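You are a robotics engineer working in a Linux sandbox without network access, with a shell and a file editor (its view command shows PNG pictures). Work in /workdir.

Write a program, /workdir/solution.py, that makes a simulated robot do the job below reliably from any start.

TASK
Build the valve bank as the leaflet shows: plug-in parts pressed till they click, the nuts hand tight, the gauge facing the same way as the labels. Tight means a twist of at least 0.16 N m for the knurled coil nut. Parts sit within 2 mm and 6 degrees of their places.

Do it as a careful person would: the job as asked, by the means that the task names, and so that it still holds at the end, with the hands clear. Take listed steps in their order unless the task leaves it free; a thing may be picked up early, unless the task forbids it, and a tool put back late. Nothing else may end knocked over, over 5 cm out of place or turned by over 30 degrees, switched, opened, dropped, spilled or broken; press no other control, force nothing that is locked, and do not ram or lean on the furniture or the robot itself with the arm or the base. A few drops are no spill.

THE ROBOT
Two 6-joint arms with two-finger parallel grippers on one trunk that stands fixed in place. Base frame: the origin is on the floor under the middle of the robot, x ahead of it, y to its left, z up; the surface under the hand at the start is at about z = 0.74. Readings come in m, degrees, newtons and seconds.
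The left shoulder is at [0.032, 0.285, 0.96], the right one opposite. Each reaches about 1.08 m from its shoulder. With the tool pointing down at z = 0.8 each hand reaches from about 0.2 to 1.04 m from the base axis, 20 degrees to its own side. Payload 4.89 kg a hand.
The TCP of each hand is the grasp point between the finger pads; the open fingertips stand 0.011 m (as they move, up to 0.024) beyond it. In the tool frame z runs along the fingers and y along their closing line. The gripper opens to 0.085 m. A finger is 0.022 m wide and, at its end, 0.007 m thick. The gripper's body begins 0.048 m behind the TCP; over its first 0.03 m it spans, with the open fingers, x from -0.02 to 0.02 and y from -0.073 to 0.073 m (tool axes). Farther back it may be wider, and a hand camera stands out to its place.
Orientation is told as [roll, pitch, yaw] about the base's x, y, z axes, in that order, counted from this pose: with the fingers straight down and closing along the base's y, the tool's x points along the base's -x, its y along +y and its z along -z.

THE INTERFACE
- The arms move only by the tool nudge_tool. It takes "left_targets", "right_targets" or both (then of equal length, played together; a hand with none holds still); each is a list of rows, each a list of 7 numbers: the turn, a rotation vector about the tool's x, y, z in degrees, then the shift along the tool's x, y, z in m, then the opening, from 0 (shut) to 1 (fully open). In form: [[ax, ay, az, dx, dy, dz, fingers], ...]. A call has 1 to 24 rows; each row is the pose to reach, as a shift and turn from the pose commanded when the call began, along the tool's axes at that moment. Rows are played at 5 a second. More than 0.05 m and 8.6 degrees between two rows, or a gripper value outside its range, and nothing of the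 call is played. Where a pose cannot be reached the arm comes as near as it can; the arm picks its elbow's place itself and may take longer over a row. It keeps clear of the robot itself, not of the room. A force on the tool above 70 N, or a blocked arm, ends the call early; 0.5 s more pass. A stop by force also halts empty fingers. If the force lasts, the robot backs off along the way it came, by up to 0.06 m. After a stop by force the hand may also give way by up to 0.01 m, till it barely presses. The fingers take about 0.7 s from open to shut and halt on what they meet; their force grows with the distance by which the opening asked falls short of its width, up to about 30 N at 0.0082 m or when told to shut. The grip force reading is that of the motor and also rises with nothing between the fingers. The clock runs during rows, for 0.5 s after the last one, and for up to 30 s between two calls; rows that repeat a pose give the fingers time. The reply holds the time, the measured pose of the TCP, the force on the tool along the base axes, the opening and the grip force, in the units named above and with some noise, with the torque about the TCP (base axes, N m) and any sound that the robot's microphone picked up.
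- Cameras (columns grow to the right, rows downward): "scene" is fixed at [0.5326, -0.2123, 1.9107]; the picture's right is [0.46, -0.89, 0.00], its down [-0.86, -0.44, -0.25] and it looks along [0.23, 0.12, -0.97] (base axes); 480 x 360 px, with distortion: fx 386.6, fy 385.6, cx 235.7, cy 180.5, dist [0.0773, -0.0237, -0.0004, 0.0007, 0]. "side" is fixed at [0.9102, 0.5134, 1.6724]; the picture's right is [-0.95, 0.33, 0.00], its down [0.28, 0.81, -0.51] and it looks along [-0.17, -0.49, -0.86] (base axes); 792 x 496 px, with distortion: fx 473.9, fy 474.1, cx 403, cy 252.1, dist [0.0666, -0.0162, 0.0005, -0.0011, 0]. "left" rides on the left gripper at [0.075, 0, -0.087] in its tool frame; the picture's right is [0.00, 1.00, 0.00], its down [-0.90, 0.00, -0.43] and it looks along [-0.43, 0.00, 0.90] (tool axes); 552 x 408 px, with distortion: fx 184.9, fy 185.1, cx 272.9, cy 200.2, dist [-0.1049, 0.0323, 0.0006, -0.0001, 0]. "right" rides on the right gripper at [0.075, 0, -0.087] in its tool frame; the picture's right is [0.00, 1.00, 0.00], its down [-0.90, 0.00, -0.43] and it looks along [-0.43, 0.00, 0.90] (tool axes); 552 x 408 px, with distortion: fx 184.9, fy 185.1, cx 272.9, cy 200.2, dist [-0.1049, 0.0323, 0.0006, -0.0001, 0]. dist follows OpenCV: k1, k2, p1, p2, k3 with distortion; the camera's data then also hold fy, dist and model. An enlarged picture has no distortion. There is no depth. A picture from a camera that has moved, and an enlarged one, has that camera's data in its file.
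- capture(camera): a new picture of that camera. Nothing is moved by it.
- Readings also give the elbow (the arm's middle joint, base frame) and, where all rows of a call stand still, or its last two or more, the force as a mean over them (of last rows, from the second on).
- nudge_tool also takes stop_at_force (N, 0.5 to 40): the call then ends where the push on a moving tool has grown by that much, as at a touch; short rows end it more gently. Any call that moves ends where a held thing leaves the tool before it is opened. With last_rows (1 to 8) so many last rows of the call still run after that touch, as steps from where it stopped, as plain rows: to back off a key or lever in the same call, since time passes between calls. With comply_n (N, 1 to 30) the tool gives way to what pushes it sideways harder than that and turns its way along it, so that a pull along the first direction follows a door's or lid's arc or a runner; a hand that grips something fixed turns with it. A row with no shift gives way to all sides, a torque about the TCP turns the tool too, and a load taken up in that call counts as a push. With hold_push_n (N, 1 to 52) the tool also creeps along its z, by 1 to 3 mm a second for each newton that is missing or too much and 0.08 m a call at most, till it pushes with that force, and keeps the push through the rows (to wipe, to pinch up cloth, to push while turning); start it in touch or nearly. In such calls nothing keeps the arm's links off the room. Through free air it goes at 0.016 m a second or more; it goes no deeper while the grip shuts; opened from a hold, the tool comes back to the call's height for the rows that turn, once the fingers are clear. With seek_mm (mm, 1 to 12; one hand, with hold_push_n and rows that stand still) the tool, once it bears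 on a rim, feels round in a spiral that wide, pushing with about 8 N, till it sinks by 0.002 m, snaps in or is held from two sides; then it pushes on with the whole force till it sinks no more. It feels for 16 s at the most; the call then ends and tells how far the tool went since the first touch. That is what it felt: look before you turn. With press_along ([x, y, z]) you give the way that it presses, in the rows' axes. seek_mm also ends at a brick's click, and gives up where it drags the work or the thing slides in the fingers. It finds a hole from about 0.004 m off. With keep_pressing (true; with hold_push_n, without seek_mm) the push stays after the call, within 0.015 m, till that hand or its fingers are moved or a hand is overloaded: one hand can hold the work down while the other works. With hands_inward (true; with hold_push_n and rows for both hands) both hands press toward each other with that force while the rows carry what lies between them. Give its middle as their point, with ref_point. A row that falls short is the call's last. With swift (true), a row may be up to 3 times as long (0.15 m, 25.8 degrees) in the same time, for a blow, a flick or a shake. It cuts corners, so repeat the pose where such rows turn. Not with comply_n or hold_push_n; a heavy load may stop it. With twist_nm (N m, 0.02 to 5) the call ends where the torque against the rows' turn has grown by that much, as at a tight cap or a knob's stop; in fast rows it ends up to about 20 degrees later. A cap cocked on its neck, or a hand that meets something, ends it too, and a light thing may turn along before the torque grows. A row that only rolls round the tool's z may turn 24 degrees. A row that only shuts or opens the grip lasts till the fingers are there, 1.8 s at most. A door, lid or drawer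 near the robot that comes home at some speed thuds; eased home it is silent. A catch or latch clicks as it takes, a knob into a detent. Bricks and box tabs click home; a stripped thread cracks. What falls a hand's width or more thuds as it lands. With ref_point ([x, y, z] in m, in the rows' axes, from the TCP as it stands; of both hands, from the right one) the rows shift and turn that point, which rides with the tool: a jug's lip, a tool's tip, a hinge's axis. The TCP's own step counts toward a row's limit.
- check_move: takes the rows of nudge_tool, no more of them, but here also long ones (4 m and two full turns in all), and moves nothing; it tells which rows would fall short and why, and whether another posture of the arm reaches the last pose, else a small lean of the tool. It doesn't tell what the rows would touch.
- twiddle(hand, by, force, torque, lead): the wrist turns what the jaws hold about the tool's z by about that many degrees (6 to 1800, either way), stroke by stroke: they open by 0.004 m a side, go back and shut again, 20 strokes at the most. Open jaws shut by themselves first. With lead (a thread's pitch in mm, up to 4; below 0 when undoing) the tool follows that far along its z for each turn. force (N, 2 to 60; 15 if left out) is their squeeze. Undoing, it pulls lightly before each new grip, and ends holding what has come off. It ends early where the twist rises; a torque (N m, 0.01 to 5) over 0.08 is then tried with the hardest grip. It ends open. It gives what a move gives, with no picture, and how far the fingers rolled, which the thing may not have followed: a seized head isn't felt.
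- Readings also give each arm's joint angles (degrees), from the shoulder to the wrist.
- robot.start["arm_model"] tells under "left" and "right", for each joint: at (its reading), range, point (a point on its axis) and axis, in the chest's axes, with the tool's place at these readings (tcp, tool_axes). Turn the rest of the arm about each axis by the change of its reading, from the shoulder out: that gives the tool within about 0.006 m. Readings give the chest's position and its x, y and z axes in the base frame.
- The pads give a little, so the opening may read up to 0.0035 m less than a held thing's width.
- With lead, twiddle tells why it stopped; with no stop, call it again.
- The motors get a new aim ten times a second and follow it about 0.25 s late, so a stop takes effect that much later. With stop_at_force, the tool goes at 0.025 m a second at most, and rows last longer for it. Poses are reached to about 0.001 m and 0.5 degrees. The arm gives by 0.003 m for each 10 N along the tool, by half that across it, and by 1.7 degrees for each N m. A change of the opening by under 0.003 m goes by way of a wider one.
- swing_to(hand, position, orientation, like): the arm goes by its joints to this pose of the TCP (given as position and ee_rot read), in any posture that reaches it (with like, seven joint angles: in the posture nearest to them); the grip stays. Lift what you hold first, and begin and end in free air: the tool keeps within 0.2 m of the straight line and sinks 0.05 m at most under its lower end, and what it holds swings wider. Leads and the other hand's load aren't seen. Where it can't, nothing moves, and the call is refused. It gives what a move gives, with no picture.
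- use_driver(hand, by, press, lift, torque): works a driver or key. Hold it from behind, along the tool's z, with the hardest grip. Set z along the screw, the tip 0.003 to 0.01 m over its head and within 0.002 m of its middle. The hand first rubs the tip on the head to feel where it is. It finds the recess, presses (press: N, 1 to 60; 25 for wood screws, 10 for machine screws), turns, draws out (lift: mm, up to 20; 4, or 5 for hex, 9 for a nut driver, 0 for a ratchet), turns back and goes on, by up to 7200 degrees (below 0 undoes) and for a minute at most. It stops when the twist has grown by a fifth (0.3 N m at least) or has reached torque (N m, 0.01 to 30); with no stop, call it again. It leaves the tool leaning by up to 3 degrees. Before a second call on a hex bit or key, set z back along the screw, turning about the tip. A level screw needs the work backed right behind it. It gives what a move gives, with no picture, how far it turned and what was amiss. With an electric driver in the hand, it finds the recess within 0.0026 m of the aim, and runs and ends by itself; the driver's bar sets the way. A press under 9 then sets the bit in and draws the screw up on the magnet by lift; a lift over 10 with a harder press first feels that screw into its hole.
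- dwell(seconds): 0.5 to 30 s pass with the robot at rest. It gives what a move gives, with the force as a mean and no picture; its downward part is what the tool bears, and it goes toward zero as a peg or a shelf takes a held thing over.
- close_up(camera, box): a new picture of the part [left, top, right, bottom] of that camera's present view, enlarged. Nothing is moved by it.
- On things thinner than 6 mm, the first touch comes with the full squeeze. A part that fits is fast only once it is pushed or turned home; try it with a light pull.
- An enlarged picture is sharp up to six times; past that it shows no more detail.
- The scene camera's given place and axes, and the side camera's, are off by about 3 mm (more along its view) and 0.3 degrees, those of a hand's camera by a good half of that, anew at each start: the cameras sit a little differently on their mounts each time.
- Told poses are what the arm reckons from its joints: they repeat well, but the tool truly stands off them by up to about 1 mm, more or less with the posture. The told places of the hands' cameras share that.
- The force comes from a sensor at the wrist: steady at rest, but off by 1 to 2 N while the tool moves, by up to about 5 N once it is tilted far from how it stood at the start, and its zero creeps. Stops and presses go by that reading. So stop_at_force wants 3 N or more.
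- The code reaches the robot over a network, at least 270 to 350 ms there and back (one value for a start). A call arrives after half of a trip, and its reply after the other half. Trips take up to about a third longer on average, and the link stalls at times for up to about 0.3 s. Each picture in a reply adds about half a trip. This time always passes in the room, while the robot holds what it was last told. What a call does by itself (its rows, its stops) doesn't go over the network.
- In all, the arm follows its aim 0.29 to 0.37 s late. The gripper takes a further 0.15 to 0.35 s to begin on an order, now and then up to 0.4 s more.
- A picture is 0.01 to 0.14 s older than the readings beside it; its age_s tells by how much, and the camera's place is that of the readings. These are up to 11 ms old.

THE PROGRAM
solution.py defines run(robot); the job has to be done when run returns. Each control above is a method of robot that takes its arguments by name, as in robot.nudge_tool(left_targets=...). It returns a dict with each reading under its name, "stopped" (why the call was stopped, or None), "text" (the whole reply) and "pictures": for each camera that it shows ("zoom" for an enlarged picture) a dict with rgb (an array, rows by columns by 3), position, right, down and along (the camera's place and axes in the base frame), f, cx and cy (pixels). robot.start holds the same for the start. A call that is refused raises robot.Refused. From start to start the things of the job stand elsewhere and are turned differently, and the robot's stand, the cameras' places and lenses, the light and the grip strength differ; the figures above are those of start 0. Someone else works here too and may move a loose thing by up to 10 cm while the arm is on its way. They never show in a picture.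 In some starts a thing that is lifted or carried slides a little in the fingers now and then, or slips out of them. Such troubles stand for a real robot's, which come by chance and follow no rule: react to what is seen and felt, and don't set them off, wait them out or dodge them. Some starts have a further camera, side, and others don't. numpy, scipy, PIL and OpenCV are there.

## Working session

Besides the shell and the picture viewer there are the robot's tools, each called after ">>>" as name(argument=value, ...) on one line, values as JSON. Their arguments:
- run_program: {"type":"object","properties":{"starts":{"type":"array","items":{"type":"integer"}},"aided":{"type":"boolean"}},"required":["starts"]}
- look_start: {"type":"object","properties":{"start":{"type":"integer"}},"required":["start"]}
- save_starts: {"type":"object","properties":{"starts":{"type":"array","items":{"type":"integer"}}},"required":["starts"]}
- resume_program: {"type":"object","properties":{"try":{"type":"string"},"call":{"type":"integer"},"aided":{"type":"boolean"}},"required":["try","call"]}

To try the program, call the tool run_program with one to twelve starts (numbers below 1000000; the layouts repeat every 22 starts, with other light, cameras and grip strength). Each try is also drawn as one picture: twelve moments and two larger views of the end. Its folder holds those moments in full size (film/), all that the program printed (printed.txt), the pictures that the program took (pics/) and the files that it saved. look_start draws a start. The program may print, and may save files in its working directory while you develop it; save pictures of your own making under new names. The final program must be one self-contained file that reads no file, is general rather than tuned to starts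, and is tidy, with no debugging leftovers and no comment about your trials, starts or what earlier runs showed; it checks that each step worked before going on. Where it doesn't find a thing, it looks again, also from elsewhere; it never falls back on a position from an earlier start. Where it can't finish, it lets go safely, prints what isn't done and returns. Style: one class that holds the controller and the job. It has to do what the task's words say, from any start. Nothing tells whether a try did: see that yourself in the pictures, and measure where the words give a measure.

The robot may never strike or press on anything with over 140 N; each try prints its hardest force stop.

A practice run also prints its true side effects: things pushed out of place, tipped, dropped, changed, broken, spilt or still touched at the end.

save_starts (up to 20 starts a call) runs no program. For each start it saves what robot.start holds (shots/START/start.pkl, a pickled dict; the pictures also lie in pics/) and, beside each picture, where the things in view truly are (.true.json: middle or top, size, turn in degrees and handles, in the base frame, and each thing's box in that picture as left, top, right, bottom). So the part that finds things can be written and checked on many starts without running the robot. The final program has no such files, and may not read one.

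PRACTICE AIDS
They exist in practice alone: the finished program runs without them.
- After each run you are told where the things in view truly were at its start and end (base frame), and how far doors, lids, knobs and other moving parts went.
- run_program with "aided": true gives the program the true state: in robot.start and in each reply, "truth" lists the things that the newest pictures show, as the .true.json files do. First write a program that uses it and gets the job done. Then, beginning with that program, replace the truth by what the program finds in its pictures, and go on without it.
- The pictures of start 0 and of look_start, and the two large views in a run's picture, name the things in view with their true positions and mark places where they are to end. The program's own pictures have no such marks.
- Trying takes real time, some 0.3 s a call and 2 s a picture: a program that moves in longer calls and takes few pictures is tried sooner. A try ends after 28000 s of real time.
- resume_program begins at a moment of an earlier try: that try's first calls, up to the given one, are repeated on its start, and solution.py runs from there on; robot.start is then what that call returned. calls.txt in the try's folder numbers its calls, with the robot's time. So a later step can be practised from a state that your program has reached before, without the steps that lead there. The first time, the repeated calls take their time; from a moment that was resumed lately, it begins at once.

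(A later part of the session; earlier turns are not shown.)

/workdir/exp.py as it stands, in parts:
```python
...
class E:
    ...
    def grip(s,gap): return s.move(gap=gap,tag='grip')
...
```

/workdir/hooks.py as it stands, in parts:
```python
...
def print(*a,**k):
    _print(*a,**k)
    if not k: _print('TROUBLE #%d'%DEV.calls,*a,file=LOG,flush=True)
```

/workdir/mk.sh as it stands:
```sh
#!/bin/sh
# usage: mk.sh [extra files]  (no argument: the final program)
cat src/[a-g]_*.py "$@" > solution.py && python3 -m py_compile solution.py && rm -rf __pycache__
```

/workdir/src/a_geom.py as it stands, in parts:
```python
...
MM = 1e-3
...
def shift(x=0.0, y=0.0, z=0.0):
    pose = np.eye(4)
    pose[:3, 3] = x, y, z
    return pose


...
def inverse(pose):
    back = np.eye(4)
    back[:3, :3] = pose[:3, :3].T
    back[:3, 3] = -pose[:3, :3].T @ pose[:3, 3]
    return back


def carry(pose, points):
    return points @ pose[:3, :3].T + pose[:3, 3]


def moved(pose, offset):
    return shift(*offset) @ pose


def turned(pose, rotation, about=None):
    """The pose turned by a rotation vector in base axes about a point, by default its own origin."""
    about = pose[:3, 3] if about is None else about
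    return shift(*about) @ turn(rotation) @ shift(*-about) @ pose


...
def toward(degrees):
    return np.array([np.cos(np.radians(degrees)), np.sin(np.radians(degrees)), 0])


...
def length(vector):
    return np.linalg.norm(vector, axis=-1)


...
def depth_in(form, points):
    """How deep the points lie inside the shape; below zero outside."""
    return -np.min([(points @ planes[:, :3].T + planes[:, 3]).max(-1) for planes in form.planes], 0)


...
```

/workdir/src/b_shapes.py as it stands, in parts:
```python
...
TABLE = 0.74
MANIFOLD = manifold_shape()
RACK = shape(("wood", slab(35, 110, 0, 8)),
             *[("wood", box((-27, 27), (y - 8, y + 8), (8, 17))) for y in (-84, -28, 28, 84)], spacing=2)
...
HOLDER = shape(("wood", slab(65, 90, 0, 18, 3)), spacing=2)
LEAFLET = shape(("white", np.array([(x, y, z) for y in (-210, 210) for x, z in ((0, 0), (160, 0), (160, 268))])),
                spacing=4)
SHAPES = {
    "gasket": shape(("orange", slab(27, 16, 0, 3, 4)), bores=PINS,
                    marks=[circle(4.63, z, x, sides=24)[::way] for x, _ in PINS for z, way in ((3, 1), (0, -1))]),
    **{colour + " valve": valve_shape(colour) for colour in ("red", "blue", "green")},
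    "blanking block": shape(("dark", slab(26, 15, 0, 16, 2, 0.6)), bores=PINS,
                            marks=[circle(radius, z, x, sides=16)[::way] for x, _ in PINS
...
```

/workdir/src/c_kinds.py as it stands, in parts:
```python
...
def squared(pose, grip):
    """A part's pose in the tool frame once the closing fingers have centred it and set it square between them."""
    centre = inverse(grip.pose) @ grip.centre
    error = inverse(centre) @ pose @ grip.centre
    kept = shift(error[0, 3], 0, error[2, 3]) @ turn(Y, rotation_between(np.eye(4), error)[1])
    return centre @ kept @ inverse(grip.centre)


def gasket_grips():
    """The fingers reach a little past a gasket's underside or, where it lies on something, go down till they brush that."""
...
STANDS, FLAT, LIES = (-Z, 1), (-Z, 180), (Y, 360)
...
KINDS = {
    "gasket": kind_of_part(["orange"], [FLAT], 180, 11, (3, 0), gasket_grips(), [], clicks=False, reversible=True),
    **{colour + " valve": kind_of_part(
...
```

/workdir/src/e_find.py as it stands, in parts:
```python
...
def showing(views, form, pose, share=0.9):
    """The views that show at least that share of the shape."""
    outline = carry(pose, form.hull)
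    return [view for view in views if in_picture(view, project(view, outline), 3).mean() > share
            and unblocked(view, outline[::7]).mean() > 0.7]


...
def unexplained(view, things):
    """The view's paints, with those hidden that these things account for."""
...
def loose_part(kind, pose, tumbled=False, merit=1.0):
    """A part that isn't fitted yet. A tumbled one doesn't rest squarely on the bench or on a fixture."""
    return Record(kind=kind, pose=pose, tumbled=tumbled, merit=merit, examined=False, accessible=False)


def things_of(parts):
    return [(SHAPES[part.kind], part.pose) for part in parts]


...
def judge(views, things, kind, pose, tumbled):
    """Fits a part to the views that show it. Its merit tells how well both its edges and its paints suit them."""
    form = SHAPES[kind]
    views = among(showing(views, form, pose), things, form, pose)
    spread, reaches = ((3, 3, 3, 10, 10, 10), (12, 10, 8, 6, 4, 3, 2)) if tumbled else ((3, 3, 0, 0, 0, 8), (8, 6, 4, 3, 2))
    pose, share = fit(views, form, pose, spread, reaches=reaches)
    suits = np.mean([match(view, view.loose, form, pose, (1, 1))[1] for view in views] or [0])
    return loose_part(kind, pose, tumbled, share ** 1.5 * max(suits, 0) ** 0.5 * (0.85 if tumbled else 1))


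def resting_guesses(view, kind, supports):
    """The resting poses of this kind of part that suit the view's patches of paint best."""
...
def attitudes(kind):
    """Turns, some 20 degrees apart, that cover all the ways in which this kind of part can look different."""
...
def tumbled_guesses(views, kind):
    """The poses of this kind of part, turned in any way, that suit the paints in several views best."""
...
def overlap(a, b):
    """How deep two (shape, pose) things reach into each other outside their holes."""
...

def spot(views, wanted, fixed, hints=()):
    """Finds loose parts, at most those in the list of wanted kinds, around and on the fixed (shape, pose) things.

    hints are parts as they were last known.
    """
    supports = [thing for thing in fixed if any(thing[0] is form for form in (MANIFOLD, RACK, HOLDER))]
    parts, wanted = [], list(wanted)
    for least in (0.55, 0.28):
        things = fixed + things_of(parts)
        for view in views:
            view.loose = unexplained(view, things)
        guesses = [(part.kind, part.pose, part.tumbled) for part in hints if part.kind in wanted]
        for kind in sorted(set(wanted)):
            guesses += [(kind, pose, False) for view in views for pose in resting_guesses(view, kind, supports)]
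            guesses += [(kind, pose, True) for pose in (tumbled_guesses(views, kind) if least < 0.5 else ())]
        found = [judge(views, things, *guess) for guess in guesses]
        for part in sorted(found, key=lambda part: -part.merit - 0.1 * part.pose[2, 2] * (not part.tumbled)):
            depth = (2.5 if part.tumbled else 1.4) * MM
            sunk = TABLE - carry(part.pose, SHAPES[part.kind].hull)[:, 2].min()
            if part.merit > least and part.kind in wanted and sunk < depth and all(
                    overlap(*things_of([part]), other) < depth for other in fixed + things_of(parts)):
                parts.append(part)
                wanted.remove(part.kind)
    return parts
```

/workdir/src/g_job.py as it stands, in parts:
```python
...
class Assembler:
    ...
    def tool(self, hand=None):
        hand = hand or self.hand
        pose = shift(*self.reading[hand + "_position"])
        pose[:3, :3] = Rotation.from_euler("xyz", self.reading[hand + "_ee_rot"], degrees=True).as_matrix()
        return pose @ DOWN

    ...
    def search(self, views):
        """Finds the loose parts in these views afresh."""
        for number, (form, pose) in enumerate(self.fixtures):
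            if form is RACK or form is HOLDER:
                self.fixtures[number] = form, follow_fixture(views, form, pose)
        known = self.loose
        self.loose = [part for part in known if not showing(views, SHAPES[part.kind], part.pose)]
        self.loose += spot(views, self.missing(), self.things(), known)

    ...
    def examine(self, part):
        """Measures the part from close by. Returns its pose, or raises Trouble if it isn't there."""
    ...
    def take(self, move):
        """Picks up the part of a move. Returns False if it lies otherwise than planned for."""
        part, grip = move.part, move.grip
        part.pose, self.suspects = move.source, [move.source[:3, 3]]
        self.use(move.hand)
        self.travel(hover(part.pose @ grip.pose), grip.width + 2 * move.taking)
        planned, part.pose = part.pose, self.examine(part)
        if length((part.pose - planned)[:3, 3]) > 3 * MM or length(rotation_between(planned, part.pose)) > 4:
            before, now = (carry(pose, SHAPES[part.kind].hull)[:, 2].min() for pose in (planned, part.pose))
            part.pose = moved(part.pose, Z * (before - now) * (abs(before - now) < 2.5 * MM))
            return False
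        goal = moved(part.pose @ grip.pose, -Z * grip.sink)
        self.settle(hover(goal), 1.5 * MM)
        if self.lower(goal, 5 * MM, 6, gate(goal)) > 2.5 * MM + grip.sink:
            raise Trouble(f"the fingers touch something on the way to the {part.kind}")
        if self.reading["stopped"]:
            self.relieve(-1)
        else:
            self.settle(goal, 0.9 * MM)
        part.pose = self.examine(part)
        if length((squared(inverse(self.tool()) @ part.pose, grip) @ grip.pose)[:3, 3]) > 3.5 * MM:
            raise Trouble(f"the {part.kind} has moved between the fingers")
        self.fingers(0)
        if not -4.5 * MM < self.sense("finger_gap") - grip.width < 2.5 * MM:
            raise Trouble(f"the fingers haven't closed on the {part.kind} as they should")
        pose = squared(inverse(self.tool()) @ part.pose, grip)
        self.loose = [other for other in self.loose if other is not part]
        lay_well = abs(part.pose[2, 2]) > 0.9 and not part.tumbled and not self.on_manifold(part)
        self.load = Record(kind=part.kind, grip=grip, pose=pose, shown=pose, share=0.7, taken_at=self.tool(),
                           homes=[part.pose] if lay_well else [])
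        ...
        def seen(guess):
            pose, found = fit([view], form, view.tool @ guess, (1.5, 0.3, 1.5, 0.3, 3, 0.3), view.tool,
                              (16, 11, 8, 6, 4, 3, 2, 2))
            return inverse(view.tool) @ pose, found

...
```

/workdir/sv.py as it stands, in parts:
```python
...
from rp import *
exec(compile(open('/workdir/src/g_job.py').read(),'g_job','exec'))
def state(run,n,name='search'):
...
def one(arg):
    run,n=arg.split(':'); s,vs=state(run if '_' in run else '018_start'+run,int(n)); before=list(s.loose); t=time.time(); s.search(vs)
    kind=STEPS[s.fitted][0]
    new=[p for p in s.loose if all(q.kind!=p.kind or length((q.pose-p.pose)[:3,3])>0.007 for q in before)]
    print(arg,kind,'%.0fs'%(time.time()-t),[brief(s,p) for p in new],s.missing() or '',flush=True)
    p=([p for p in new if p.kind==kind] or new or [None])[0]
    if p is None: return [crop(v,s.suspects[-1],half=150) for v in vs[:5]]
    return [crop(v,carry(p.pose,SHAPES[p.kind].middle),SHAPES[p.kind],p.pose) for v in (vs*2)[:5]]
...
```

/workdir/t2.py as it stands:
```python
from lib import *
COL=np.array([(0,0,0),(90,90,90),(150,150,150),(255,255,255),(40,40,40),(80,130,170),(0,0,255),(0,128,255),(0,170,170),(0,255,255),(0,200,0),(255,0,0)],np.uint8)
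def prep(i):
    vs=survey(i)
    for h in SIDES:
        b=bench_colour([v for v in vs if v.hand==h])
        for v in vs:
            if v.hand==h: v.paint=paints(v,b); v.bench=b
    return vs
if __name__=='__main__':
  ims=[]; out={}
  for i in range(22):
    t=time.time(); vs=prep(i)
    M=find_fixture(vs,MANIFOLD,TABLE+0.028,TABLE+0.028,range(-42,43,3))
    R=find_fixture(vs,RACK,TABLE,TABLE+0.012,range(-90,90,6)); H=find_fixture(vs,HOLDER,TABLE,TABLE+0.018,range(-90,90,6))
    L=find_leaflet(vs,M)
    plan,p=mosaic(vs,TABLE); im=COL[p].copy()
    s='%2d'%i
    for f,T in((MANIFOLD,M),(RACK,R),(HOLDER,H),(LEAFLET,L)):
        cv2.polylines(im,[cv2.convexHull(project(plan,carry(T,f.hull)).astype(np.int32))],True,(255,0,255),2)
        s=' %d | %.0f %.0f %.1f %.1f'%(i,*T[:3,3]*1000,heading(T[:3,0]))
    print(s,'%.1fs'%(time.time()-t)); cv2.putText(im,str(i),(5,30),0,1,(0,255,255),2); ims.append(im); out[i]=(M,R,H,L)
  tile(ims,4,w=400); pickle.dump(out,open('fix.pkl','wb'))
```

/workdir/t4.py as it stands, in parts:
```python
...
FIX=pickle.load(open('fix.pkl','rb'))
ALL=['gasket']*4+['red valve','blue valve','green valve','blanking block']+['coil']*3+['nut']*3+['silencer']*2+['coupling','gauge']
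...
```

```bash
cd /workdir && export OMP_NUM_THREADS=1 OPENBLAS_NUM_THREADS=1; cp -r src old/src_018 && python3 - <<'EOF'
import re
p='src/e_find.py'; s=open(p).read()
old=s[s.index('def spot(views'):]
new='''def possible(part, others):
    """Whether a part keeps out of the bench and of the other (shape, pose) things, and doesn't lie under a fixture."""
    form, depth = SHAPES[part.kind], (3 if part.tumbled else 1.4) * MM
    above = carry(part.pose, form.middle) + 4 * MM * Z
    return carry(part.pose, form.hull)[:, 2].min() > TABLE - depth and all(
        overlap((form, part.pose), (other, pose)) < depth
        and not (other is MANIFOLD and depth_in(other, carry(inverse(pose), above)) > 0 and above[2] < TABLE + 0.012)
        for other, pose in others)


def distinct(kind, poses):
    """The poses without those that look much like an earlier one."""
    hull, kept = SHAPES[kind].hull, []
    for pose in poses:
        points = carry(pose, hull)
        if all(length(points[::len(hull) // 12, None] - other).min(1).max() > 2 * MM for other in kept):
            kept.append(points)
            yield pose


def propped(part):
    """The poses that a part which seems to lie flat would have if it were propped up on one side."""
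    form = SHAPES[part.kind]
    middle = carry(part.pose, form.middle)
    return [part.pose] + [moved(turned(part.pose, 16 * toward(angle), middle), Z * rise * MM)
                          for angle, rise in product(range(0, 360, 60), (0, 6))]


def spot(views, wanted, fixed, hints=()):
    """Finds loose parts, at most those in the list of wanted kinds, around and on the fixed (shape, pose) things.

    Those that show clearly at rest are taken first, then the others are sought in all attitudes. hints are parts as
    they were last known.
    """
    supports = [thing for thing in fixed if any(thing[0] is form for form in (MANIFOLD, RACK, HOLDER))]
    parts, wanted = [], list(wanted)
    for least in (0.62, 0.28):
        things, found = fixed + things_of(parts), []
        for view in views:
            view.loose = unexplained(view, things)
        for kind in sorted(set(wanted)):
            guesses = [pose for view in views for pose in resting_guesses(view, kind, supports)]
            at_rest = [judge(views, things, kind, pose, False) for pose in distinct(kind, guesses)]
            found += at_rest + [judge(views, things, kind, part.pose, part.tumbled) for part in hints if part.kind == kind]
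            if least < 0.5:
                guesses = [pose for part in sorted(at_rest, key=lambda part: -part.merit)[:2] for pose in propped(part)]
                guesses += tumbled_guesses(views, kind)
                found += [judge(views, things, kind, pose, True) for pose in distinct(kind, guesses)]
        for part in sorted(found, key=lambda part: -part.merit - 0.03 * part.pose[2, 2] * (not part.tumbled)):
            if part.merit > least and part.kind in wanted and possible(part, fixed + things_of(parts)):
                parts.append(part)
                wanted.remove(part.kind)
    return parts
'''
s=s.replace(old,new)
s=s.replace('''    return loose_part(kind, pose, tumbled, share ** 1.5 * max(suits, 0) ** 0.5 * (0.85 if tumbled else 1))''','''    doubt = 1 if not tumbled else 0.88 if len(views) > 2 else 0.65
    return loose_part(kind, pose, tumbled, share ** 1.5 * max(suits, 0) ** 0.5 * doubt)''')
open(p,'w').write(s)
p='src/g_job.py'; s=open(p).read()
s=s.replace('''        self.loose = [part for part in known if not showing(views, SHAPES[part.kind], part.pose)]
''','''        self.loose = [part for part in known if not any(length(view.eye - part.pose[:3, 3]) < 0.42
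                                                        for view in showing(views, SHAPES[part.kind], part.pose))]
''')
open(p,'w').write(s)
EOF
time python3 sv.py 23:174 24:134 29:284 38:61 42:61 42:71
```

```text
24:134 gasket 27s [] 
23:174 gasket 39s ['gasketT [-32, -31, 6] up[-0.36, -0.02, 0.93] m0.57'] 
29:284 blanking block 29s ['blanking block [-42, -212, -20] up[0.0, 0.0, 1.0] m0.71'] 
38:61 gasket 32s ['gasketT [-48, 85, -3] up[-0.91, 0.0, 0.41] m0.62'] 
42:61 gasket 55s ['gasketT [0, 84, 7] up[-0.02, -0.52, 0.86] m0.63'] 
42:71 gasket 40s [] 
real	1m54.607s
user	3m44.152s
sys	0m0.440s
```

View /workdir/v.png

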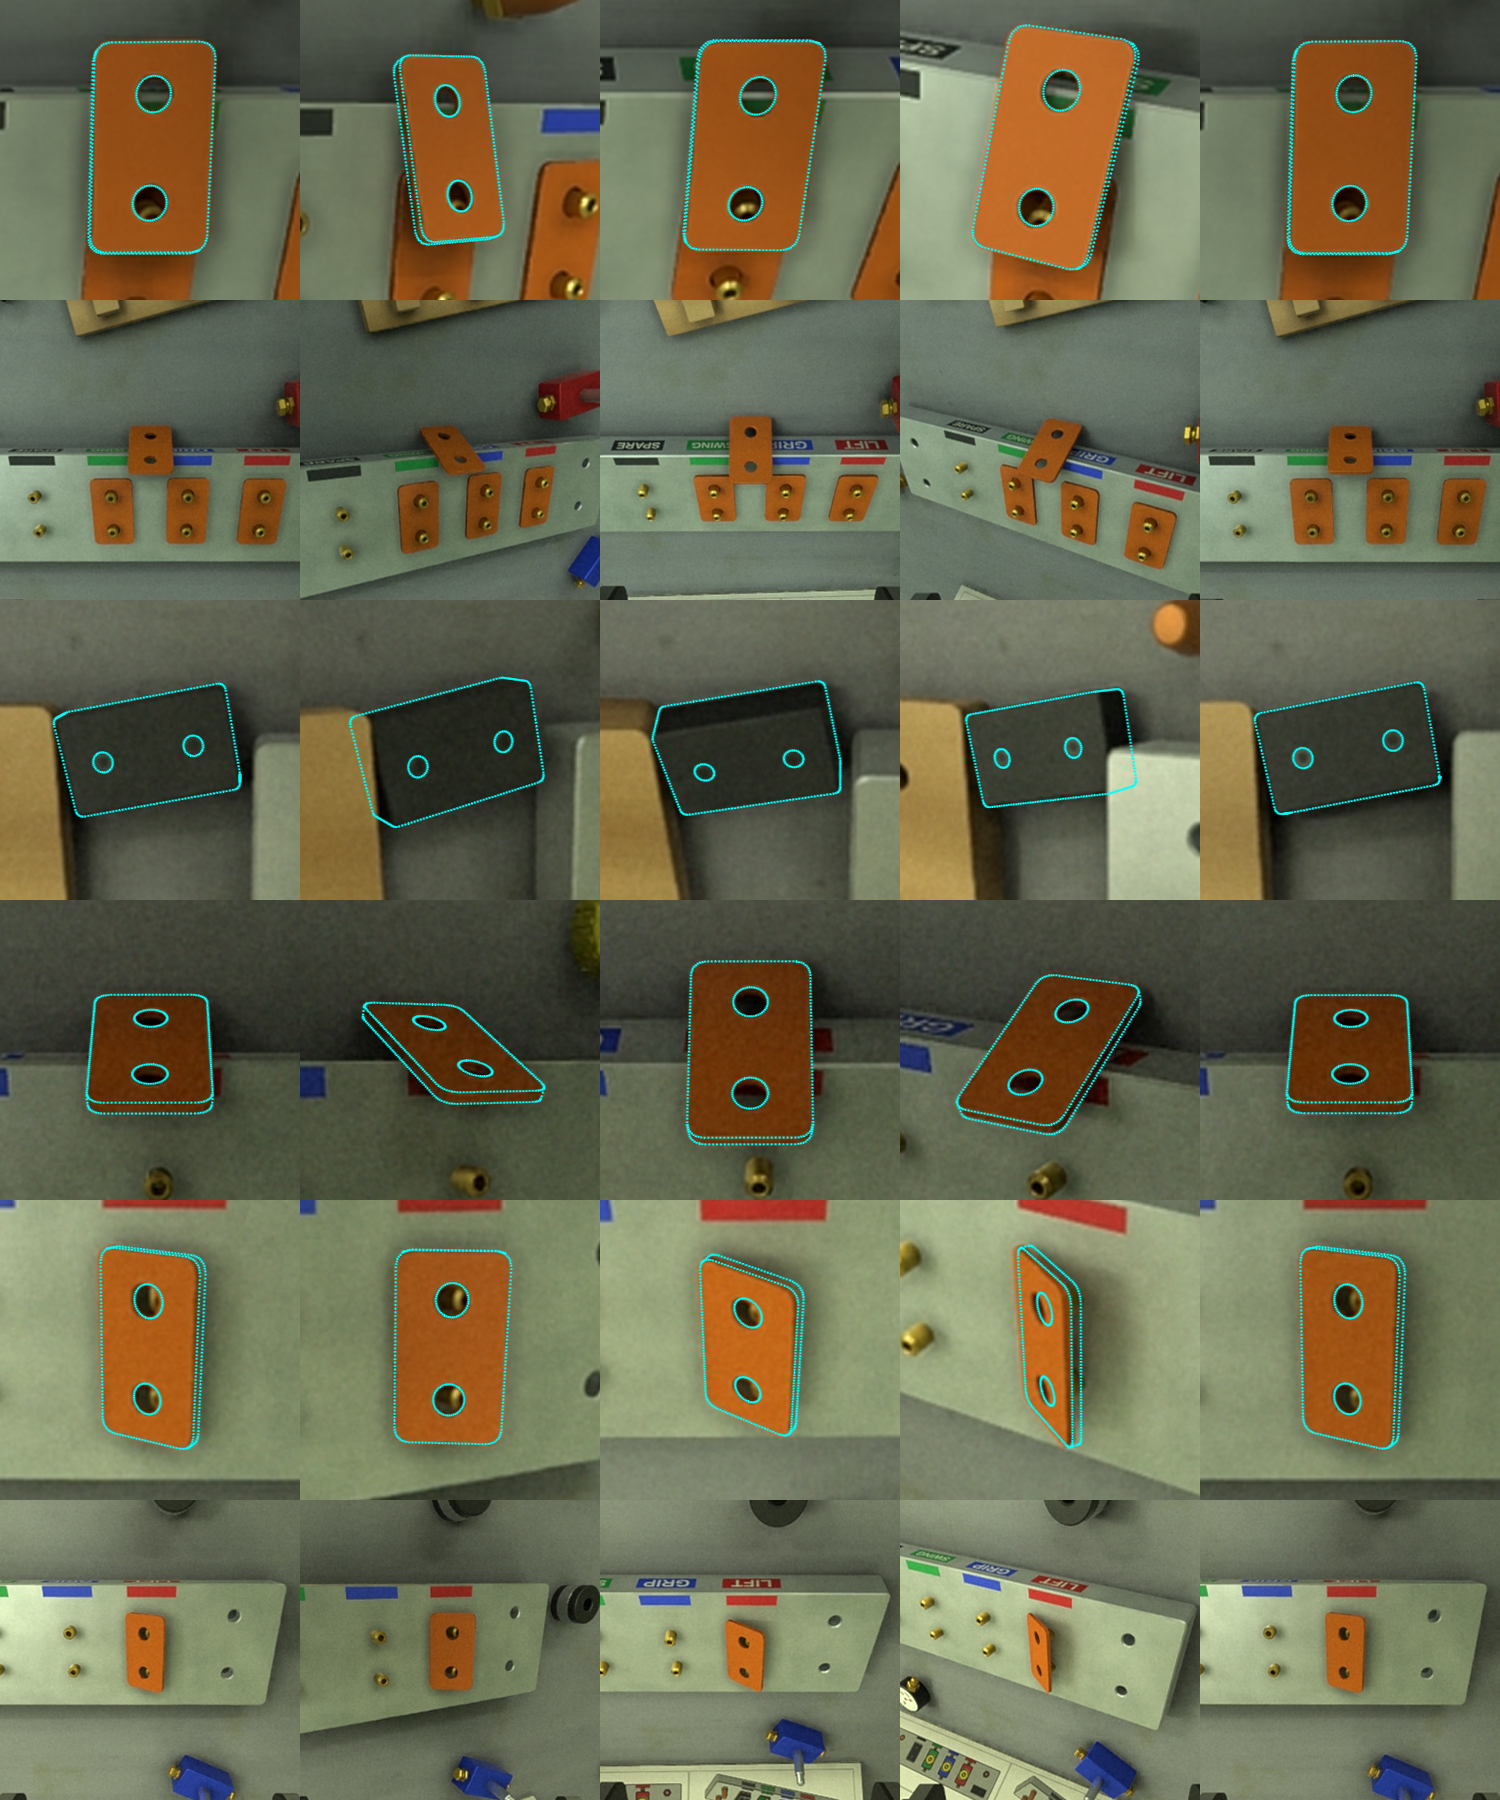

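```bash
cd /workdir && export OMP_NUM_THREADS=1 OPENBLAS_NUM_THREADS=1; python3 - <<'EOF'
p='src/g_job.py'; s=open(p).read()
s=s.replace('''        goal = moved(part.pose @ grip.pose, -Z * grip.sink)
''','''        goal = part.pose @ shift(z=-grip.sink) @ grip.pose
''')
s=s.replace('''        part.pose = self.examine(part)
        if length((squared(inverse(self.tool()) @ part.pose, grip) @ grip.pose)[:3, 3]) > 3.5 * MM:
''','''        planned, part.pose = part.pose, self.examine(part)
        if length(np.cross(((part.pose - planned) @ grip.centre)[:3, 3], goal[:3, 1])) > 3.5 * MM:
''')
open(p,'w').write(s)
p='src/c_kinds.py'; s=open(p).read()
s=s.replace('''[FLAT], 180, 11, (3, 0), gasket_grips()''','''[FLAT], 180, 11, (3, 16), gasket_grips()''')
open(p,'w').write(s)
EOF
cat ev.sh lg.sh; ./lg.sh 018_start29 640 720 200 | head -90
```

```text
#!/bin/sh
# ev.sh run : events after drops
for r in "$@"; do echo "== $r"; grep -v '^ ' runs/$r/log.txt | awk '/^STEP/{on=0} /^(CHAOS|TROUBLE|ROOM)/{on=1} on' | grep -v '^WITHDRAW\|^HEIGHT\|slipped out of the fingers' | sed "s/ low: \[.*\] missing \[\]//; s/ low: .* missing/ missing/; s/  */ /g; s/\[ /[/g; s/ after//; s/\.0\([], ]\)/\1/g; s/'//g; s/\] -> .*\] \(seat\|stop\)/] \1/; s/ views / v /" | cut -c1-210; done
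#!/bin/sh
# lg.sh run from to : compact log between calls
awk -v a=$2 -v b=$3 '{ if (match($0,/#[0-9]+/)) n=substr($0,RSTART+1,RLENGTH-1)+0; if (n>=a && n<=b) print }' runs/$1/log.txt | awk '/fit#/{k=$1; if(pk!=""&&k!=pk)print pl; pk=k; pl=$0; next} {if(pk!=""){print pl; pk=""} print} END{if(pk!="")print pl}' | sed 's/  */ /g; s/\[ /[/g; s/stopped in row \([0-9]*\) ([a-z ]*): /STOP\1 /; s/the force on the tool changed.*//' | cut -c1-${4:-170}
 #640 1431s travel<overlook<views_of r [777.2 41. 916.7] [-28.7 -9.1 4.8] F [0.8 1.2 0.1] Tz -0.11 gap 85.0 0.1 
 #642 1435s travel<overlook<views_of r [830.9 -53. 935.9] [0. 5. 0.1] F [-0.8 0.2 0.6] Tz -0.04 gap 85.0 0.1 
 #644 1441s travel<use<overlook r [449.9 -579.9 1050.1] [0.3 0.3 0.3] F [0.2 0.3 0.2] Tz -0.04 gap 85.0 0.1 
 #645 1442s fingers<travel<overlook l [448.9 579.4 1049.8] [0. -0.1 -0.1] F [-0.8 -0.4 1.4] Tz -0.01 gap 84.6 0.0 
 #646 1447s travel<overlook<views_of l [675.9 123.7 978.4] [0.2 0. 0. ] F [-1.4 -0.1 1.5] Tz -0.01 gap 84.6 0.1 
SEARCH #647 6 views 16s new: ['nut [-173, 241, -22] up[0.0, 0.0, 1.0] m0.70', 'silencer [253, -299, -20] up[-0.72, 0.69, 0.0] m0.31'] low: ['coupling [77, -48, -10] up[0.0, 0.0, 1.0] m0.49'] missing [
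TAKE after #647 nut right [677.2 70.2 740. ] -> [850. -141.8 835. ] seat tilt 0>0 w26 gc0.0 slack 6.0 6.0 cost 1.11 1
 #648 1469s travel<use<take l [450. 580.1 1048.1] [-0.3 0.2 0.2] F [-1.3 -1.1 1.3] Tz 0.0 gap 84.6 0.1 
 #649 1470s move<settle<travel l [449.9 579.8 1050. ] [0.1 -0.4 -0.4] F [-1.1 -0.3 1.5] Tz 0.0 gap 84.6 0.1 
 #650 1472s fingers<travel<take r [450. -580.2 1050. ] [0.3 0.3 0.1] F [0.5 -0.6 -0.2] Tz -0.03 gap 37.8 0.0 
 #651 1478s travel<take<advance r [678.8 69.1 810.5] [-0.2 0.1 -0.2] F [-0.3 -0.2 0.4] Tz -0.04 gap 37.8 0.0 
 #652 1479s move<settle<travel r [677.2 70.4 811.3] [-0.2 0. -0.2] F [0.2 -0.4 0. ] Tz -0.04 gap 37.8 0.1 
 fit#653 nut 0.81 [677.7 70.2 740.1] d [0.5 -0. 0.1] [0. 0. 0.]
 #654 1482s lower<take<advance r [678.3 70.2 767. ] [0.3 -0.1 -0.2] F [0.1 -0.2 0.7] Tz -0.03 gap 37.8 0.0 
 fit#655 nut 0.78 [677.6 70.2 740.2] d [-0.1 0. 0.1] [0. 0. 0.3]
 #656 1484s fingers<take<advance r [678.3 70.2 767.1] [0.3 -0.1 -0.2] F [0. 0.2 0.7] Tz -0.03 gap 26.1 31.2 
 fit#657 nut 0.86 [677.4 70.4 740.4] d [-0.1 0.1 0. ] [-0. 1. 0.]
 #658 1486s rise<take<advance r [678.1 70.1 811.5] [0.3 0. -0.2] F [0.2 -0.3 -0.3] Tz -0.04 gap 26.1 32.0 
 #659 1490s travel<bring<enter r [849.1 -143.1 882.6] [-0.3 -0.5 14.7] F [0.2 0.2 0.3] Tz -0.04 gap 26.1 32.0 
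 #660 1491s move<settle<travel r [850.8 -140.8 880.6] [-0.1 0. 15.1] F [0.3 -0.2 0.1] Tz -0.03 gap 26.1 31.5 
 fit#661 nut 0.84 [846.2 -142. 853.4] d [-3.4 -0.9 -0.1] [-0.5 1.9 -0. ]
SLIP () nut [3.5 -0. 0.1] [-0. 2. 0.]
 fit#662 manifold 0.97 [849.4 -170.6 768.1] d [0.4 1.2 0.1] [0. 0. -0.3]
 #663 1494s lower<enter<install r [852.6 -140.7 868. ] [0.3 -2. 14.7] F [0.4 -0.2 0.7] Tz -0.03 gap 26.1 31.9 
 #664 1496s lower<feel_down<enter r [852.9 -141.1 862.9] [0.3 -2. 14.6] F [0.4 0.2 1.1] Tz -0.04 gap 26.1 31.8 
 #665 1499s install<advance<complete r [850.5 -144.6 855.1] [0.4 -2.4 -75.2] F [0.2 0.1 0.2] Tz -0.05 gap 26.1 30.9 
 #666 1501s fingers<let_go<install r [850.8 -144.7 854.8] [0.4 -2.4 -75.2] F [0.3 0.2 0.7] Tz -0.04 gap 37.4 0.1 
 #667 1502s rise<let_go<install r [850.8 -145.2 899.5] [0.4 -2.4 -75.2] F [0.3 0.2 0.5] Tz -0.05 gap 37.4 0.0 
STEP 14 nut #667 real 2069s
TAKE after #667 nut right [724.9 157.6 740. ] -> [850. -199.8 835. ] seat tilt 0>0 w26 gc0.0 slack 6.0 6.0 cost 1.19 1
 #668 1506s travel<take<advance r [724. 157.9 813.4] [0. 0.1 -15.5] F [-0.3 -0.3 0.1] Tz -0.04 gap 37.4 0.1 
 #669 1507s move<settle<travel r [725. 157.3 811.3] [0. 0.2 -15.6] F [0.4 0. 0.6] Tz -0.03 gap 37.4 0.1 
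 fit#670 nut 0.79 [724.8 158.1 740.2] d [-0. 0.5 0.2] [0. 0. -1.]
 #671 1509s move<settle<take r [725. 158.4 812.2] [0. -0.3 -16.6] F [0.2 -0.2 0.1] Tz -0.05 gap 37.4 0.0 
 #672 1512s lower<take<advance r [724.7 157.7 767.3] [0. 0.2 -16.6] F [0.3 0.1 0.8] Tz -0.03 gap 37.4 0.1 
 fit#673 nut 0.80 [724.9 158.3 740.3] d [0. 0.2 0.1] [0. 0. -1.5]
 #674 1514s fingers<take<advance r [724.7 157.8 767.6] [0. 0.2 -16.6] F [0.5 0. 1.1] Tz -0.04 gap 26.1 32.3 
 fit#675 nut 0.88 [724.7 157.9 740.5] d [-0. 0.1 0. ] [0.2 0.7 -0. ]
 #676 1516s rise<take<advance r [724.5 157.6 812.5] [0. 0.2 -16.6] F [0.3 -0.1 -0.2] Tz -0.03 gap 26.1 31.7 
 #677 1520s travel<bring<enter r [850.1 -199.7 881.5] [-0.1 0. 0. ] F [0.2 0.2 0.2] Tz -0.04 gap 26.1 32.1 
 fit#678 nut 0.93 [849.2 -199.7 853.7] d [-0.4 -0. 0.3] [-0. 1.2 -0. ]
 fit#679 manifold 0.95 [849.2 -170.7 767.8] d [0.2 1.1 -0.2] [0. 0. -0.3]
 #680 1523s lower<enter<install r [849.4 -199.4 867.4] [0. 0.5 0. ] F [-0.1 0.4 1.1] Tz -0.03 gap 26.1 31.7 
 #681 1524s move<settle<enter r [849.5 -199.8 868.1] [0.3 0. -0.5] F [0.5 -0.5 0.3] Tz -0.05 gap 26.1 32.3 
 #682 1527s lower<feel_down<enter r [848.6 -199.7 862.4] [-0.1 0.1 -0.1] F [0.8 0.3 0.6] Tz -0.04 gap 26.1 31.8 STOP6 
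 #683 1530s install<advance<complete r [848.5 -199.8 861.9] [0. 0.2 -90. ] F [0.2 0. 1.1] Tz -0.03 gap 26.1 31.4 
 #684 1532s fingers<let_go<install r [848.5 -199.9 861.9] [0. 0.2 -90. ] F [0.1 -0.2 0.3] Tz -0.04 gap 37.4 0.0 
 #685 1533s rise<let_go<install r [848.4 -199.6 906.5] [0.1 0.3 -90. ] F [0.7 0.1 0.1] Tz -0.05 gap 37.4 0.0 
STEP 15 silencer #685 real 2108s
TAKE after #685 silencer right [770.9 -326. 740. ] -> [872.2 -318.8 757. ] seat tilt 0>0 w15 gc0.0 slack 6.0 6.0 cost 1.17 1
 #686 1536s fingers<travel<take r [848.5 -199.6 906.4] [0.1 0.3 -90. ] F [0.6 0.5 0.3] Tz -0.04 gap 26.9 0.1 
 #687 1539s travel<take<advance r [770.6 -326.7 830.6] [-0.2 0.2 -33.9] F [0.2 0.4 0.8] Tz -0.02 gap 26.9 0.1 
 #688 1541s move<settle<travel r [771. -325.6 828.4] [-0.2 0.2 -33.9] F [0. -0.1 0.5] Tz -0.04 gap 26.9 0.0 
 fit#689 silencer 0.90 [771.3 -323.4 740.1] d [0.4 2.6 0.1] [0. 0. 8.2]
TAKE after #689 silencer right [771.3 -323.4 740. ] -> [872.2 -318.8 757. ] seat tilt 0>0 w15 gc0.0 slack 6.0 6.0 cost 1.02 1
 #690 1544s travel<take<advance r [771.3 -323.9 829.9] [0. -0.2 -20.8] F [0.5 -0.5 0.4] Tz -0.05 gap 26.9 0.1 
 fit#691 silencer 0.90 [771.7 -323.6 739.8] d [0.3 -0.1 -0.2] [0. 0. 2.3]
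 #692 1546s move<settle<take r [771.6 -323. 829.1] [0. -0.2 -18.2] F [-0.2 0. 0.5] Tz -0.05 gap 26.9 0.1 
 #693 1549s lower<take<advance r [771.6 -324.1 783.9] [0. 0.3 -18.2] F [0.3 0.4 1.2] Tz -0.04 gap 26.9 0.0 
 fit#694 silencer 0.82 [771.1 -323.4 740.2] d [-0.5 0.2 0.3] [0. 0. 2.9]
 #695 1551s fingers<take<advance r [771.7 -324.2 784. ] [0. 0.3 -18.2] F [-0.1 0.4 0.7] Tz -0.03 gap 14.8 31.5 
 fit#696 silencer 0.71 [770.8 -323.8 740.3] d [0.3 -0.2 0.3] [0.2 0.1 0. ]
 #697 1553s rise<take<advance r [771.4 -324.1 828.7] [-0.1 0.3 -18.3] F [-0.1 0.3 -0.3] Tz -0.04 gap 14.8 32.2 
CHAOS #697 silencer 1 7
 #698 1556s travel<bring<enter r [839. -320.7 863.8] [0.3 0.1 -16. ] F [-0.4 -0.1 0.7] Tz -0.02 gap 34.3 0.0 
 #699 1557s travel<bring<enter r [838.8 -320.6 894.8] [0.2 0.2 -16.1] F [0.5 0.3 0. ] Tz -0.04 gap 34.3 0.1 
 #700 1559s travel<bring<enter r [838.8 -320.6 894.6] [0.2 0.2 -16.1] F [0.1 -0.2 0.2] Tz -0.04 gap 0.0 26.0 
TROUBLE #700 Step 15, silencer: the silencer has slipped out of the fingers
WITHDRAW
 #701 1560s fingers<withdraw<complete r [838.8 -320.6 894.6] [0.2 0.2 -16.1] F [0.3 0. -0.3] Tz -0.05 gap 5.9 0.0 
 #702 1562s rise<withdraw<complete r [838.7 -320.7 938.8] [0.2 0.2 -16.1] F [0.7 0.1 -0.3] Tz -0.04 gap 5.9 0.1 
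 #703 1564s fingers<travel<overlook r [838.8 -320.5 939.1] [0.2 0.2 -16.1] F [0.4 0.6 0.2] Tz -0.04 gap 85.0 0.1 
 #704 1566s travel<overlook<views_of r [869.1 -320.7 939. ] [0.1 0. 0. ] F [0.2 0.1 0.1] Tz -0.04 gap 85.0 0.0 
 #706 1570s travel<overlook<views_of r [868. -414.2 916.5] [27.7 0. 0. ] F [0.1 -1.1 0.1] Tz -0.04 gap 85.0 0.0 
 #708 1573s travel<overlook<views_of r [781.8 -320.7 933. ] [0.2 -25.1 0.1] F [1. -0.3 0.4] Tz -0.01 gap 85.0 0.1 
 #710 1577s travel<overlook<views_of r [869.1 -227.2 915.2] [-28.2 0.2 -0.2] F [0.5 1.4 0.3] Tz -0.07 gap 85.0 0.1 
 #712 1580s travel<overlook<views_of r [885.3 -320.6 936.1] [0.1 4.8 0.1] F [0.1 0.4 0.2] Tz -0.05 gap 85.0 0.1 
SEARCH #713 5 views 3s new: ['silencer [206, -236, -7] up[0.0, 0.0, 1.0] m0.85', 'silencer [-80, -153, -7] up[0.0, 0.0, 1.0] m0.64'] low: [] missing []
TAKE after #713 silencer right [770.1 -323.9 740. ] -> [872.2 -318.8 757. ] seat tilt 0>0 w15 gc0.0 slack 6.0 6.0 cost 1.12 1
 #714 1586s fingers<travel<take r [885.3 -320.7 935.9] [0.1 4.8 0.1] F [0.3 0.1 -0.1] Tz -0.05 gap 26.9 0.0 
 #715 1589s travel<take<advance r [770.1 -323.9 829. ] [-0.1 -0.1 3. ] F [-0.3 0.3 -0.1] Tz -0.04 gap 26.9 0.1 
 fit#716 silencer 0.90 [770.5 -323.7 740. ] d [0.4 0.2 0. ] [0. 0. -7.3]
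 #717 1591s move<settle<take r [770. -323.7 829.2] [0. 0.4 5.7] F [0. -0.3 0.6] Tz -0.03 gap 26.9 0.0 
 #718 1594s lower<take<advance r [770.9 -323.6 784.8] [0.3 -0.2 5.7] F [-0.1 -0.2 0.9] Tz -0.04 gap 26.9 0.1 
 fit#719 silencer 0.84 [769.9 -323.7 740.6] d [-0.6 0. 0.6] [0. 0. -0.3]
 #720 1596s fingers<take<advance r [771. -323.6 784.9] [0.3 -0.2 5.7] F [0. 0. 1.4] Tz -0.04 gap 14.8 31.8 
```

```bash
cd /workdir && export OMP_NUM_THREADS=1 OPENBLAS_NUM_THREADS=1; (time python3 t4.py) 2>&1 | tail -30
```

```text
0 18 22s 
1 18 24s 
3 18 64s  [gauge 0.85 e1 up0.4] [silencer 0.57T e0 up1.0]
2 18 68s 
5 18 25s 
4 18 30s 
7 18 23s 
6 18 26s 
8 18 33s 
9 18 49s 
10 18 34s 
11 18 33s 
12 18 16s 
14 18 27s 
13 18 28s 
16 18 20s 
15 18 44s  [coil 0.63T e5 up1.0]
17 18 36s 
18 18 22s 
19 18 26s 
21 18 28s  [silencer 0.95 e0 up0.0]
20 18 76s 

real	6m34.078s
user	12m26.966s
sys	0m2.286s
```

```bash
cd /workdir && export OMP_NUM_THREADS=1 OPENBLAS_NUM_THREADS=1; cat t2.py | head -20; cat > t11.py <<'EOF'
from t4 import *
G=spot.__globals__; J=G['judge']; seen=[]
def judge2(*a):
    p=J(*a); p.nv=len(showing(a[0],SHAPES[p.kind],p.pose)); seen.append(p); return p
G['judge']=judge2
def go(i):
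    seen.clear(); vs=prep(i); fixed=list(zip((MANIFOLD,RACK,HOLDER,LEAFLET),FIX[i])); parts=spot(vs,ALL,fixed); out=[]
    for p in parts:
        if p.merit<0.66 or p.tumbled:
            c=carry(p.pose,SHAPES[p.kind].middle); out.append('%d %s'%(i,p.kind))
            for tumb in (False,True):
              for q in sorted([q for q in seen if q.kind==p.kind and q.tumbled==tumb and length(carry(q.pose,SHAPES[p.kind].middle)-c)<0.015],key=lambda q:-q.merit)[:2]:
                out.append('    %s %.2f nv%d %s %s'%('T'*q.tumbled,q.merit,q.nv,(carry(q.pose,SHAPES[p.kind].middle)*1000).round(1),q.pose[:3,2].round(2)))
    print('\n'.join(out),flush=True)
from multiprocessing import Pool
cv2.setNumThreads(1)
with Pool(2) as p: p.map(go,[int(a) for a in sys.argv[1:]],1)
EOF
python3 t11.py 3 15 2 20
```

```text
from lib import *
COL=np.array([(0,0,0),(90,90,90),(150,150,150),(255,255,255),(40,40,40),(80,130,170),(0,0,255),(0,128,255),(0,170,170),(0,255,255),(0,200,0),(255,0,0)],np.uint8)
def prep(i):
    vs=survey(i)
    for h in SIDES:
        b=bench_colour([v for v in vs if v.hand==h])
        for v in vs:
            if v.hand==h: v.paint=paints(v,b); v.bench=b
    return vs
if __name__=='__main__':
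  ims=[]; out={}
  for i in range(22):
    t=time.time(); vs=prep(i)
    M=find_fixture(vs,MANIFOLD,TABLE+0.028,TABLE+0.028,range(-42,43,3))
    R=find_fixture(vs,RACK,TABLE,TABLE+0.012,range(-90,90,6)); H=find_fixture(vs,HOLDER,TABLE,TABLE+0.018,range(-90,90,6))
    L=find_leaflet(vs,M)
    plan,p=mosaic(vs,TABLE); im=COL[p].copy()
    s='%2d'%i
    for f,T in((MANIFOLD,M),(RACK,R),(HOLDER,H),(LEAFLET,L)):
        cv2.polylines(im,[cv2.convexHull(project(plan,carry(T,f.hull)).astype(np.int32))],True,(255,0,255),2)
15 coupling
     0.66 nv1 [ 775.7 -177.2  757.8] [0. 0. 1.]
15 coil
     0.56 nv2 [ 725.1 -138.2  755. ] [0. 0. 1.]
     0.56 nv2 [ 725.1 -138.2  755. ] [0. 0. 1.]
    T 0.63 nv2 [ 726.8 -137.6  758.9] [-0.17 -0.08  0.98]
    T 0.63 nv2 [ 726.5 -137.4  758.4] [-0.13 -0.1   0.99]
15 green valve
     0.59 nv1 [657.6 266.5 773.5] [0. 0. 1.]
     0.59 nv1 [657.6 266.5 773.5] [0. 0. 1.]
    T 0.50 nv1 [657.6 266.6 772.5] [-0.01  0.04  1.  ]
    T 0.49 nv1 [657.6 266.6 772.5] [-0.01  0.05  1.  ]
3 silencer
     0.63 nv2 [1091.6 -341.   761.5] [0. 0. 1.]
    T 0.19 nv2 [1091.4 -341.4  759.3] [-0.05  0.02  1.  ]
    T 0.15 nv2 [1091.6 -341.4  758. ] [-0.08  0.04  1.  ]
3 silencer
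     0.51 nv3 [ 877.1 -593.   761.5] [0. 0. 1.]
     0.51 nv3 [ 877.1 -593.   761.5] [0. 0. 1.]
    T 0.57 nv3 [ 877.2 -593.2  760.6] [-0.02  0.01  1.  ]
    T 0.56 nv3 [ 877.3 -593.1  760.5] [-0.02 -0.    1.  ]
3 nut
     0.50 nv2 [674.2  32.9 746. ] [0. 0. 1.]
     0.50 nv2 [674.2  32.9 746. ] [0. 0. 1.]
    T 0.44 nv2 [674.3  32.6 748.2] [-0.05  0.15  0.99]
    T 0.44 nv2 [674.3  32.7 747.9] [-0.05  0.14  0.99]
2 silencer
     0.66 nv2 [ 799.  -458.9  761.5] [0. 0. 1.]
     0.09 nv2 [ 796.8 -456.8  747.9] [ 0.97 -0.26  0.  ]
2 coupling
     0.65 nv2 [ 762.3 -464.6  757.8] [0. 0. 1.]
     0.10 nv2 [ 764.5 -459.9  748.1] [0.44 0.9  0.  ]
2 gauge
     0.59 nv1 [ 689.3 -415.8  751. ] [-0.01 -1.    0.  ]
     0.59 nv1 [ 689.3 -415.8  751. ] [-0.01 -1.    0.  ]
    T 0.42 nv1 [ 689.4 -416.3  754.8] [-0.   -1.    0.05]
    T 0.42 nv1 [ 689.2 -416.   754.7] [-0.01 -1.    0.02]
20 blanking block
     0.64 nv2 [ 657.1 -317.8  748. ] [0. 0. 1.]
     0.14 nv2 [ 660.8 -323.7  755. ] [-0.59  0.81  0.  ]
20 coupling
     0.64 nv2 [ 962.7 -365.   757.8] [0. 0. 1.]
     0.14 nv2 [ 966.5 -370.4  748.1] [ 0.52 -0.85  0.  ]
20 gasket
     0.60 nv2 [ 674.  -100.9  758.5] [0. 0. 1.]
     0.60 nv2 [ 674.  -100.9  758.5] [0. 0. 1.]
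    T 0.61 nv2 [ 673.9 -100.9  756.4] [-0.   -0.03  1.  ]
    T 0.60 nv2 [ 673.9 -100.9  756.4] [ 0.01 -0.03  1.  ]
20 nut
     0.60 nv1 [610.2 140.5 746. ] [0. 0. 1.]
     0.60 nv1 [610.2 140.5 746. ] [0. 0. 1.]
    T 0.48 nv1 [609.6 141.  743.6] [0.02 0.18 0.98]
    T 0.45 nv1 [609.8 140.7 744.5] [0.19 0.05 0.98]
20 green valve
     0.56 nv1 [642.7 268.1 773.5] [0. 0. 1.]
     0.56 nv1 [642.7 268.1 773.5] [0. 0. 1.]
    T 0.49 nv1 [642.2 267.  768.3] [0.03 0.02 1.  ]
    T 0.49 nv1 [642.3 267.2 769.1] [0.03 0.02 1.  ]
20 blue valve
     0.55 nv2 [984.8  16.3 773.5] [0. 0. 1.]
     0.55 nv2 [984.8  16.3 773.5] [0. 0. 1.]
    T 0.41 nv2 [984.8  16.4 772.4] [-0.   -0.01  1.  ]
    T 0.40 nv2 [984.9  16.4 772.4] [ 0.   -0.01  1.  ]
```

```bash
cd /workdir && export OMP_NUM_THREADS=1 OPENBLAS_NUM_THREADS=1; python3 - <<'EOF'
p='src/e_find.py'; s=open(p).read()
s=s.replace('''    doubt = 1 if not tumbled else 0.88 if len(views) > 2 else 0.65
''','''    doubt = np.interp(len(views), (2, 4), (0.62, 0.88)) if tumbled else 1
''')
open(p,'w').write(s)
EOF
cat t8.py; ./mk.sh hooks.py chaos.py; (time python3 t8.py 0 300) 2>&1 | tail -30
```

```text
from t4 import *
PARTS=pickle.load(open('parts.pkl','rb'))
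RESTS={'gasket':[-Z],'valve':[-Z,Y,Y,-Y],'block':[-Z,-Z,Y,X,Z],'coil':[-Z,Y],'nut':[-Z,-Z,Y],'silencer':[Y],'coupling':[Y,Y,Y,Z],'gauge':[X,-X,(0,0.91,-0.42),(0,-0.91,-0.42)]}
def scene(seed):
    rng=np.random.default_rng(seed); i=seed%22; step=rng.integers(18); kind,seat=STEPS[step]
    M=FIX[i][0].copy(); M[2,3]=0.768; fixed=list(zip((MANIFOLD,RACK,HOLDER,LEAFLET),(M,*FIX[i][1:])))
    parts=[loose_part(k,p) for k,p in PARTS[i]]
    area=np.array([p.pose[:3,3] for p in parts]+[T[:3,3] for _,T in fixed])
    for k,s in STEPS[:step+1]:
        c=[p for p in parts if p.kind==k]; me=c[rng.integers(len(c))]; parts=[p for p in parts if p is not me]
    fixed+=[(SHAPES[k],M@s) for k,s in STEPS[:step]]
    form=SHAPES[kind]; R=RESTS[kind.split()[-1]]; down=np.array(R[rng.integers(len(R))],float)
    things=fixed+things_of(parts); u=rng.random()
    for n in range(300):
        place=me.pose[:3,3]*(1-u)+u*(M@seat)[:3,3]+rng.normal(size=3)*(0.025+n*0.0005); place[2]=TABLE; where='table'
        for f,T,lv,nm in ((MANIFOLD,M,0.768,'manif'),(HOLDER,FIX[i][2],0.758,'holder'),(RACK,FIX[i][1],0.757,'rack')):
            if depth_in(f,carry(inverse(T),np.array([*place[:2],lv-0.012])))>0.003: place[2]=lv; where=nm
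        if kind=='gasket' and where=='rack': continue
        pose=resting(form,down,place,rng.random()*360)
        if place[0]>0.55 and all(overlap((form,pose),t)<0.3*MM for t in things): break
    return Record(i=i,step=step,kind=kind,M=M,fixed=fixed,parts=parts,part=loose_part(kind,pose),area=area,down=down,where=where,seat=M@seat)
def sim(seed):
    s=scene(seed); t0=time.time(); tools={h:moved(DOWN,(0.45,0.58*SIDES[h],1.05)) for h in SIDES}
    maps=height_maps(s.fixed+things_of(s.parts))
    for spare in (False,True):
        m=plan(maps,s.part,seatings(s.kind,s.seat),stopovers(s.part,free_places(maps,s.area),s.M@STEPS[17][1]),tools,(),spare)
        if m: break
    L=inverse(s.M)@s.part.pose; dt=time.time()-t0; extra=''
    if not m and 'plan_push' in globals():
        p=plan_push(maps,s.part,s.area); extra='push %s'%(p is not None)
    if not m or dt>25: print(seed,'FAIL' if not m else 'slow','L%d M%.2f'%(s.i,s.M[0,3]),s.step+1,s.kind,s.down,s.where,(carry(L,SHAPES[s.kind].middle)*1000).round(),'z',L[:3,2].round(1),'%.0fs'%dt,extra,flush=True)
    return s.kind.split()[-1],m is not None,(m.moves if m else 0),dt
if __name__=='__main__':
    from multiprocessing import Pool
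    cv2.setNumThreads(1); np.set_printoptions(precision=2,suppress=True,linewidth=200)
    ids=[int(a) for a in sys.argv[1:]]
    if len(ids)==2 and ids[1]>ids[0]+30: ids=range(*ids)
    with Pool(2) as p: r=p.map(sim,ids,1)
    print('ok',sum(x[1] for x in r),'of',len(r),Counter(x[2] for x in r),Counter(x[0] for x in r if not x[1]),'mean %.1fs'%np.mean([x[3] for x in r]))
44 FAIL L0 M0.85 13 nut [-0. -0. -1.] manif [-40.  60.   6.] z [0. 0. 1.] 2s 
46 FAIL L2 M0.90 10 coil [-0. -0. -1.] manif [-40.  59.  15.] z [0. 0. 1.] 1s 
55 FAIL L11 M0.90 18 gauge [-1. -0. -0.] table [ 90.  70. -17.] z [0.5 0.8 0. ] 4s 
82 FAIL L16 M0.85 13 nut [0. 1. 0.] manif [-11.  -3.  13.] z [-0.5  0.9  0. ] 1s 
86 FAIL L20 M0.85 18 gauge [-1. -0. -0.] table [ 82. 116. -17.] z [-0.6  0.8  0. ] 4s 
99 FAIL L11 M0.90 18 gauge [ 0.    0.91 -0.42] table [-66.  -3. -12.] z [ 0.1 -0.9  0.4] 1s 
152 FAIL L20 M0.85 13 nut [0. 1. 0.] table [-57.  10. -15.] z [ 0.8 -0.6  0. ] 1s 
183 FAIL L7 M0.85 18 gauge [ 0.   -0.91 -0.42] table [-67. 104. -12.] z [ 0.2 -0.9  0.4] 1s 
187 FAIL L11 M0.90 11 coil [-0. -0. -1.] manif [-34.  58.  15.] z [0. 0. 1.] 1s 
194 FAIL L18 M0.85 17 coupling [0. 1. 0.] table [-57. 142. -20.] z [-0.5 -0.9  0. ] 1s 
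200 FAIL L2 M0.90 1 gasket [-0. -0. -1.] table [-74.  64. -27.] z [0. 0. 1.] 0s 
225 FAIL L5 M0.85 16 silencer [0. 1. 0.] manif [ -42. -103.    8.] z [0.5 0.9 0. ] 1s 
238 FAIL L18 M0.85 12 nut [-0. -0. -1.] manif [40. 60.  6.] z [0. 0. 1.] 2s 
249 FAIL L7 M0.85 13 nut [-0. -0. -1.] manif [42. -1.  6.] z [0. 0. 1.] 2s 
ok 286 of 300 Counter({1: 221, 2: 58, 0: 14, 3: 7}) Counter({'nut': 5, 'gauge': 4, 'coil': 2, 'coupling': 1, 'gasket': 1, 'silencer': 1}) mean 0.5s

real	1m15.207s
user	2m23.814s
sys	0m3.674s
```

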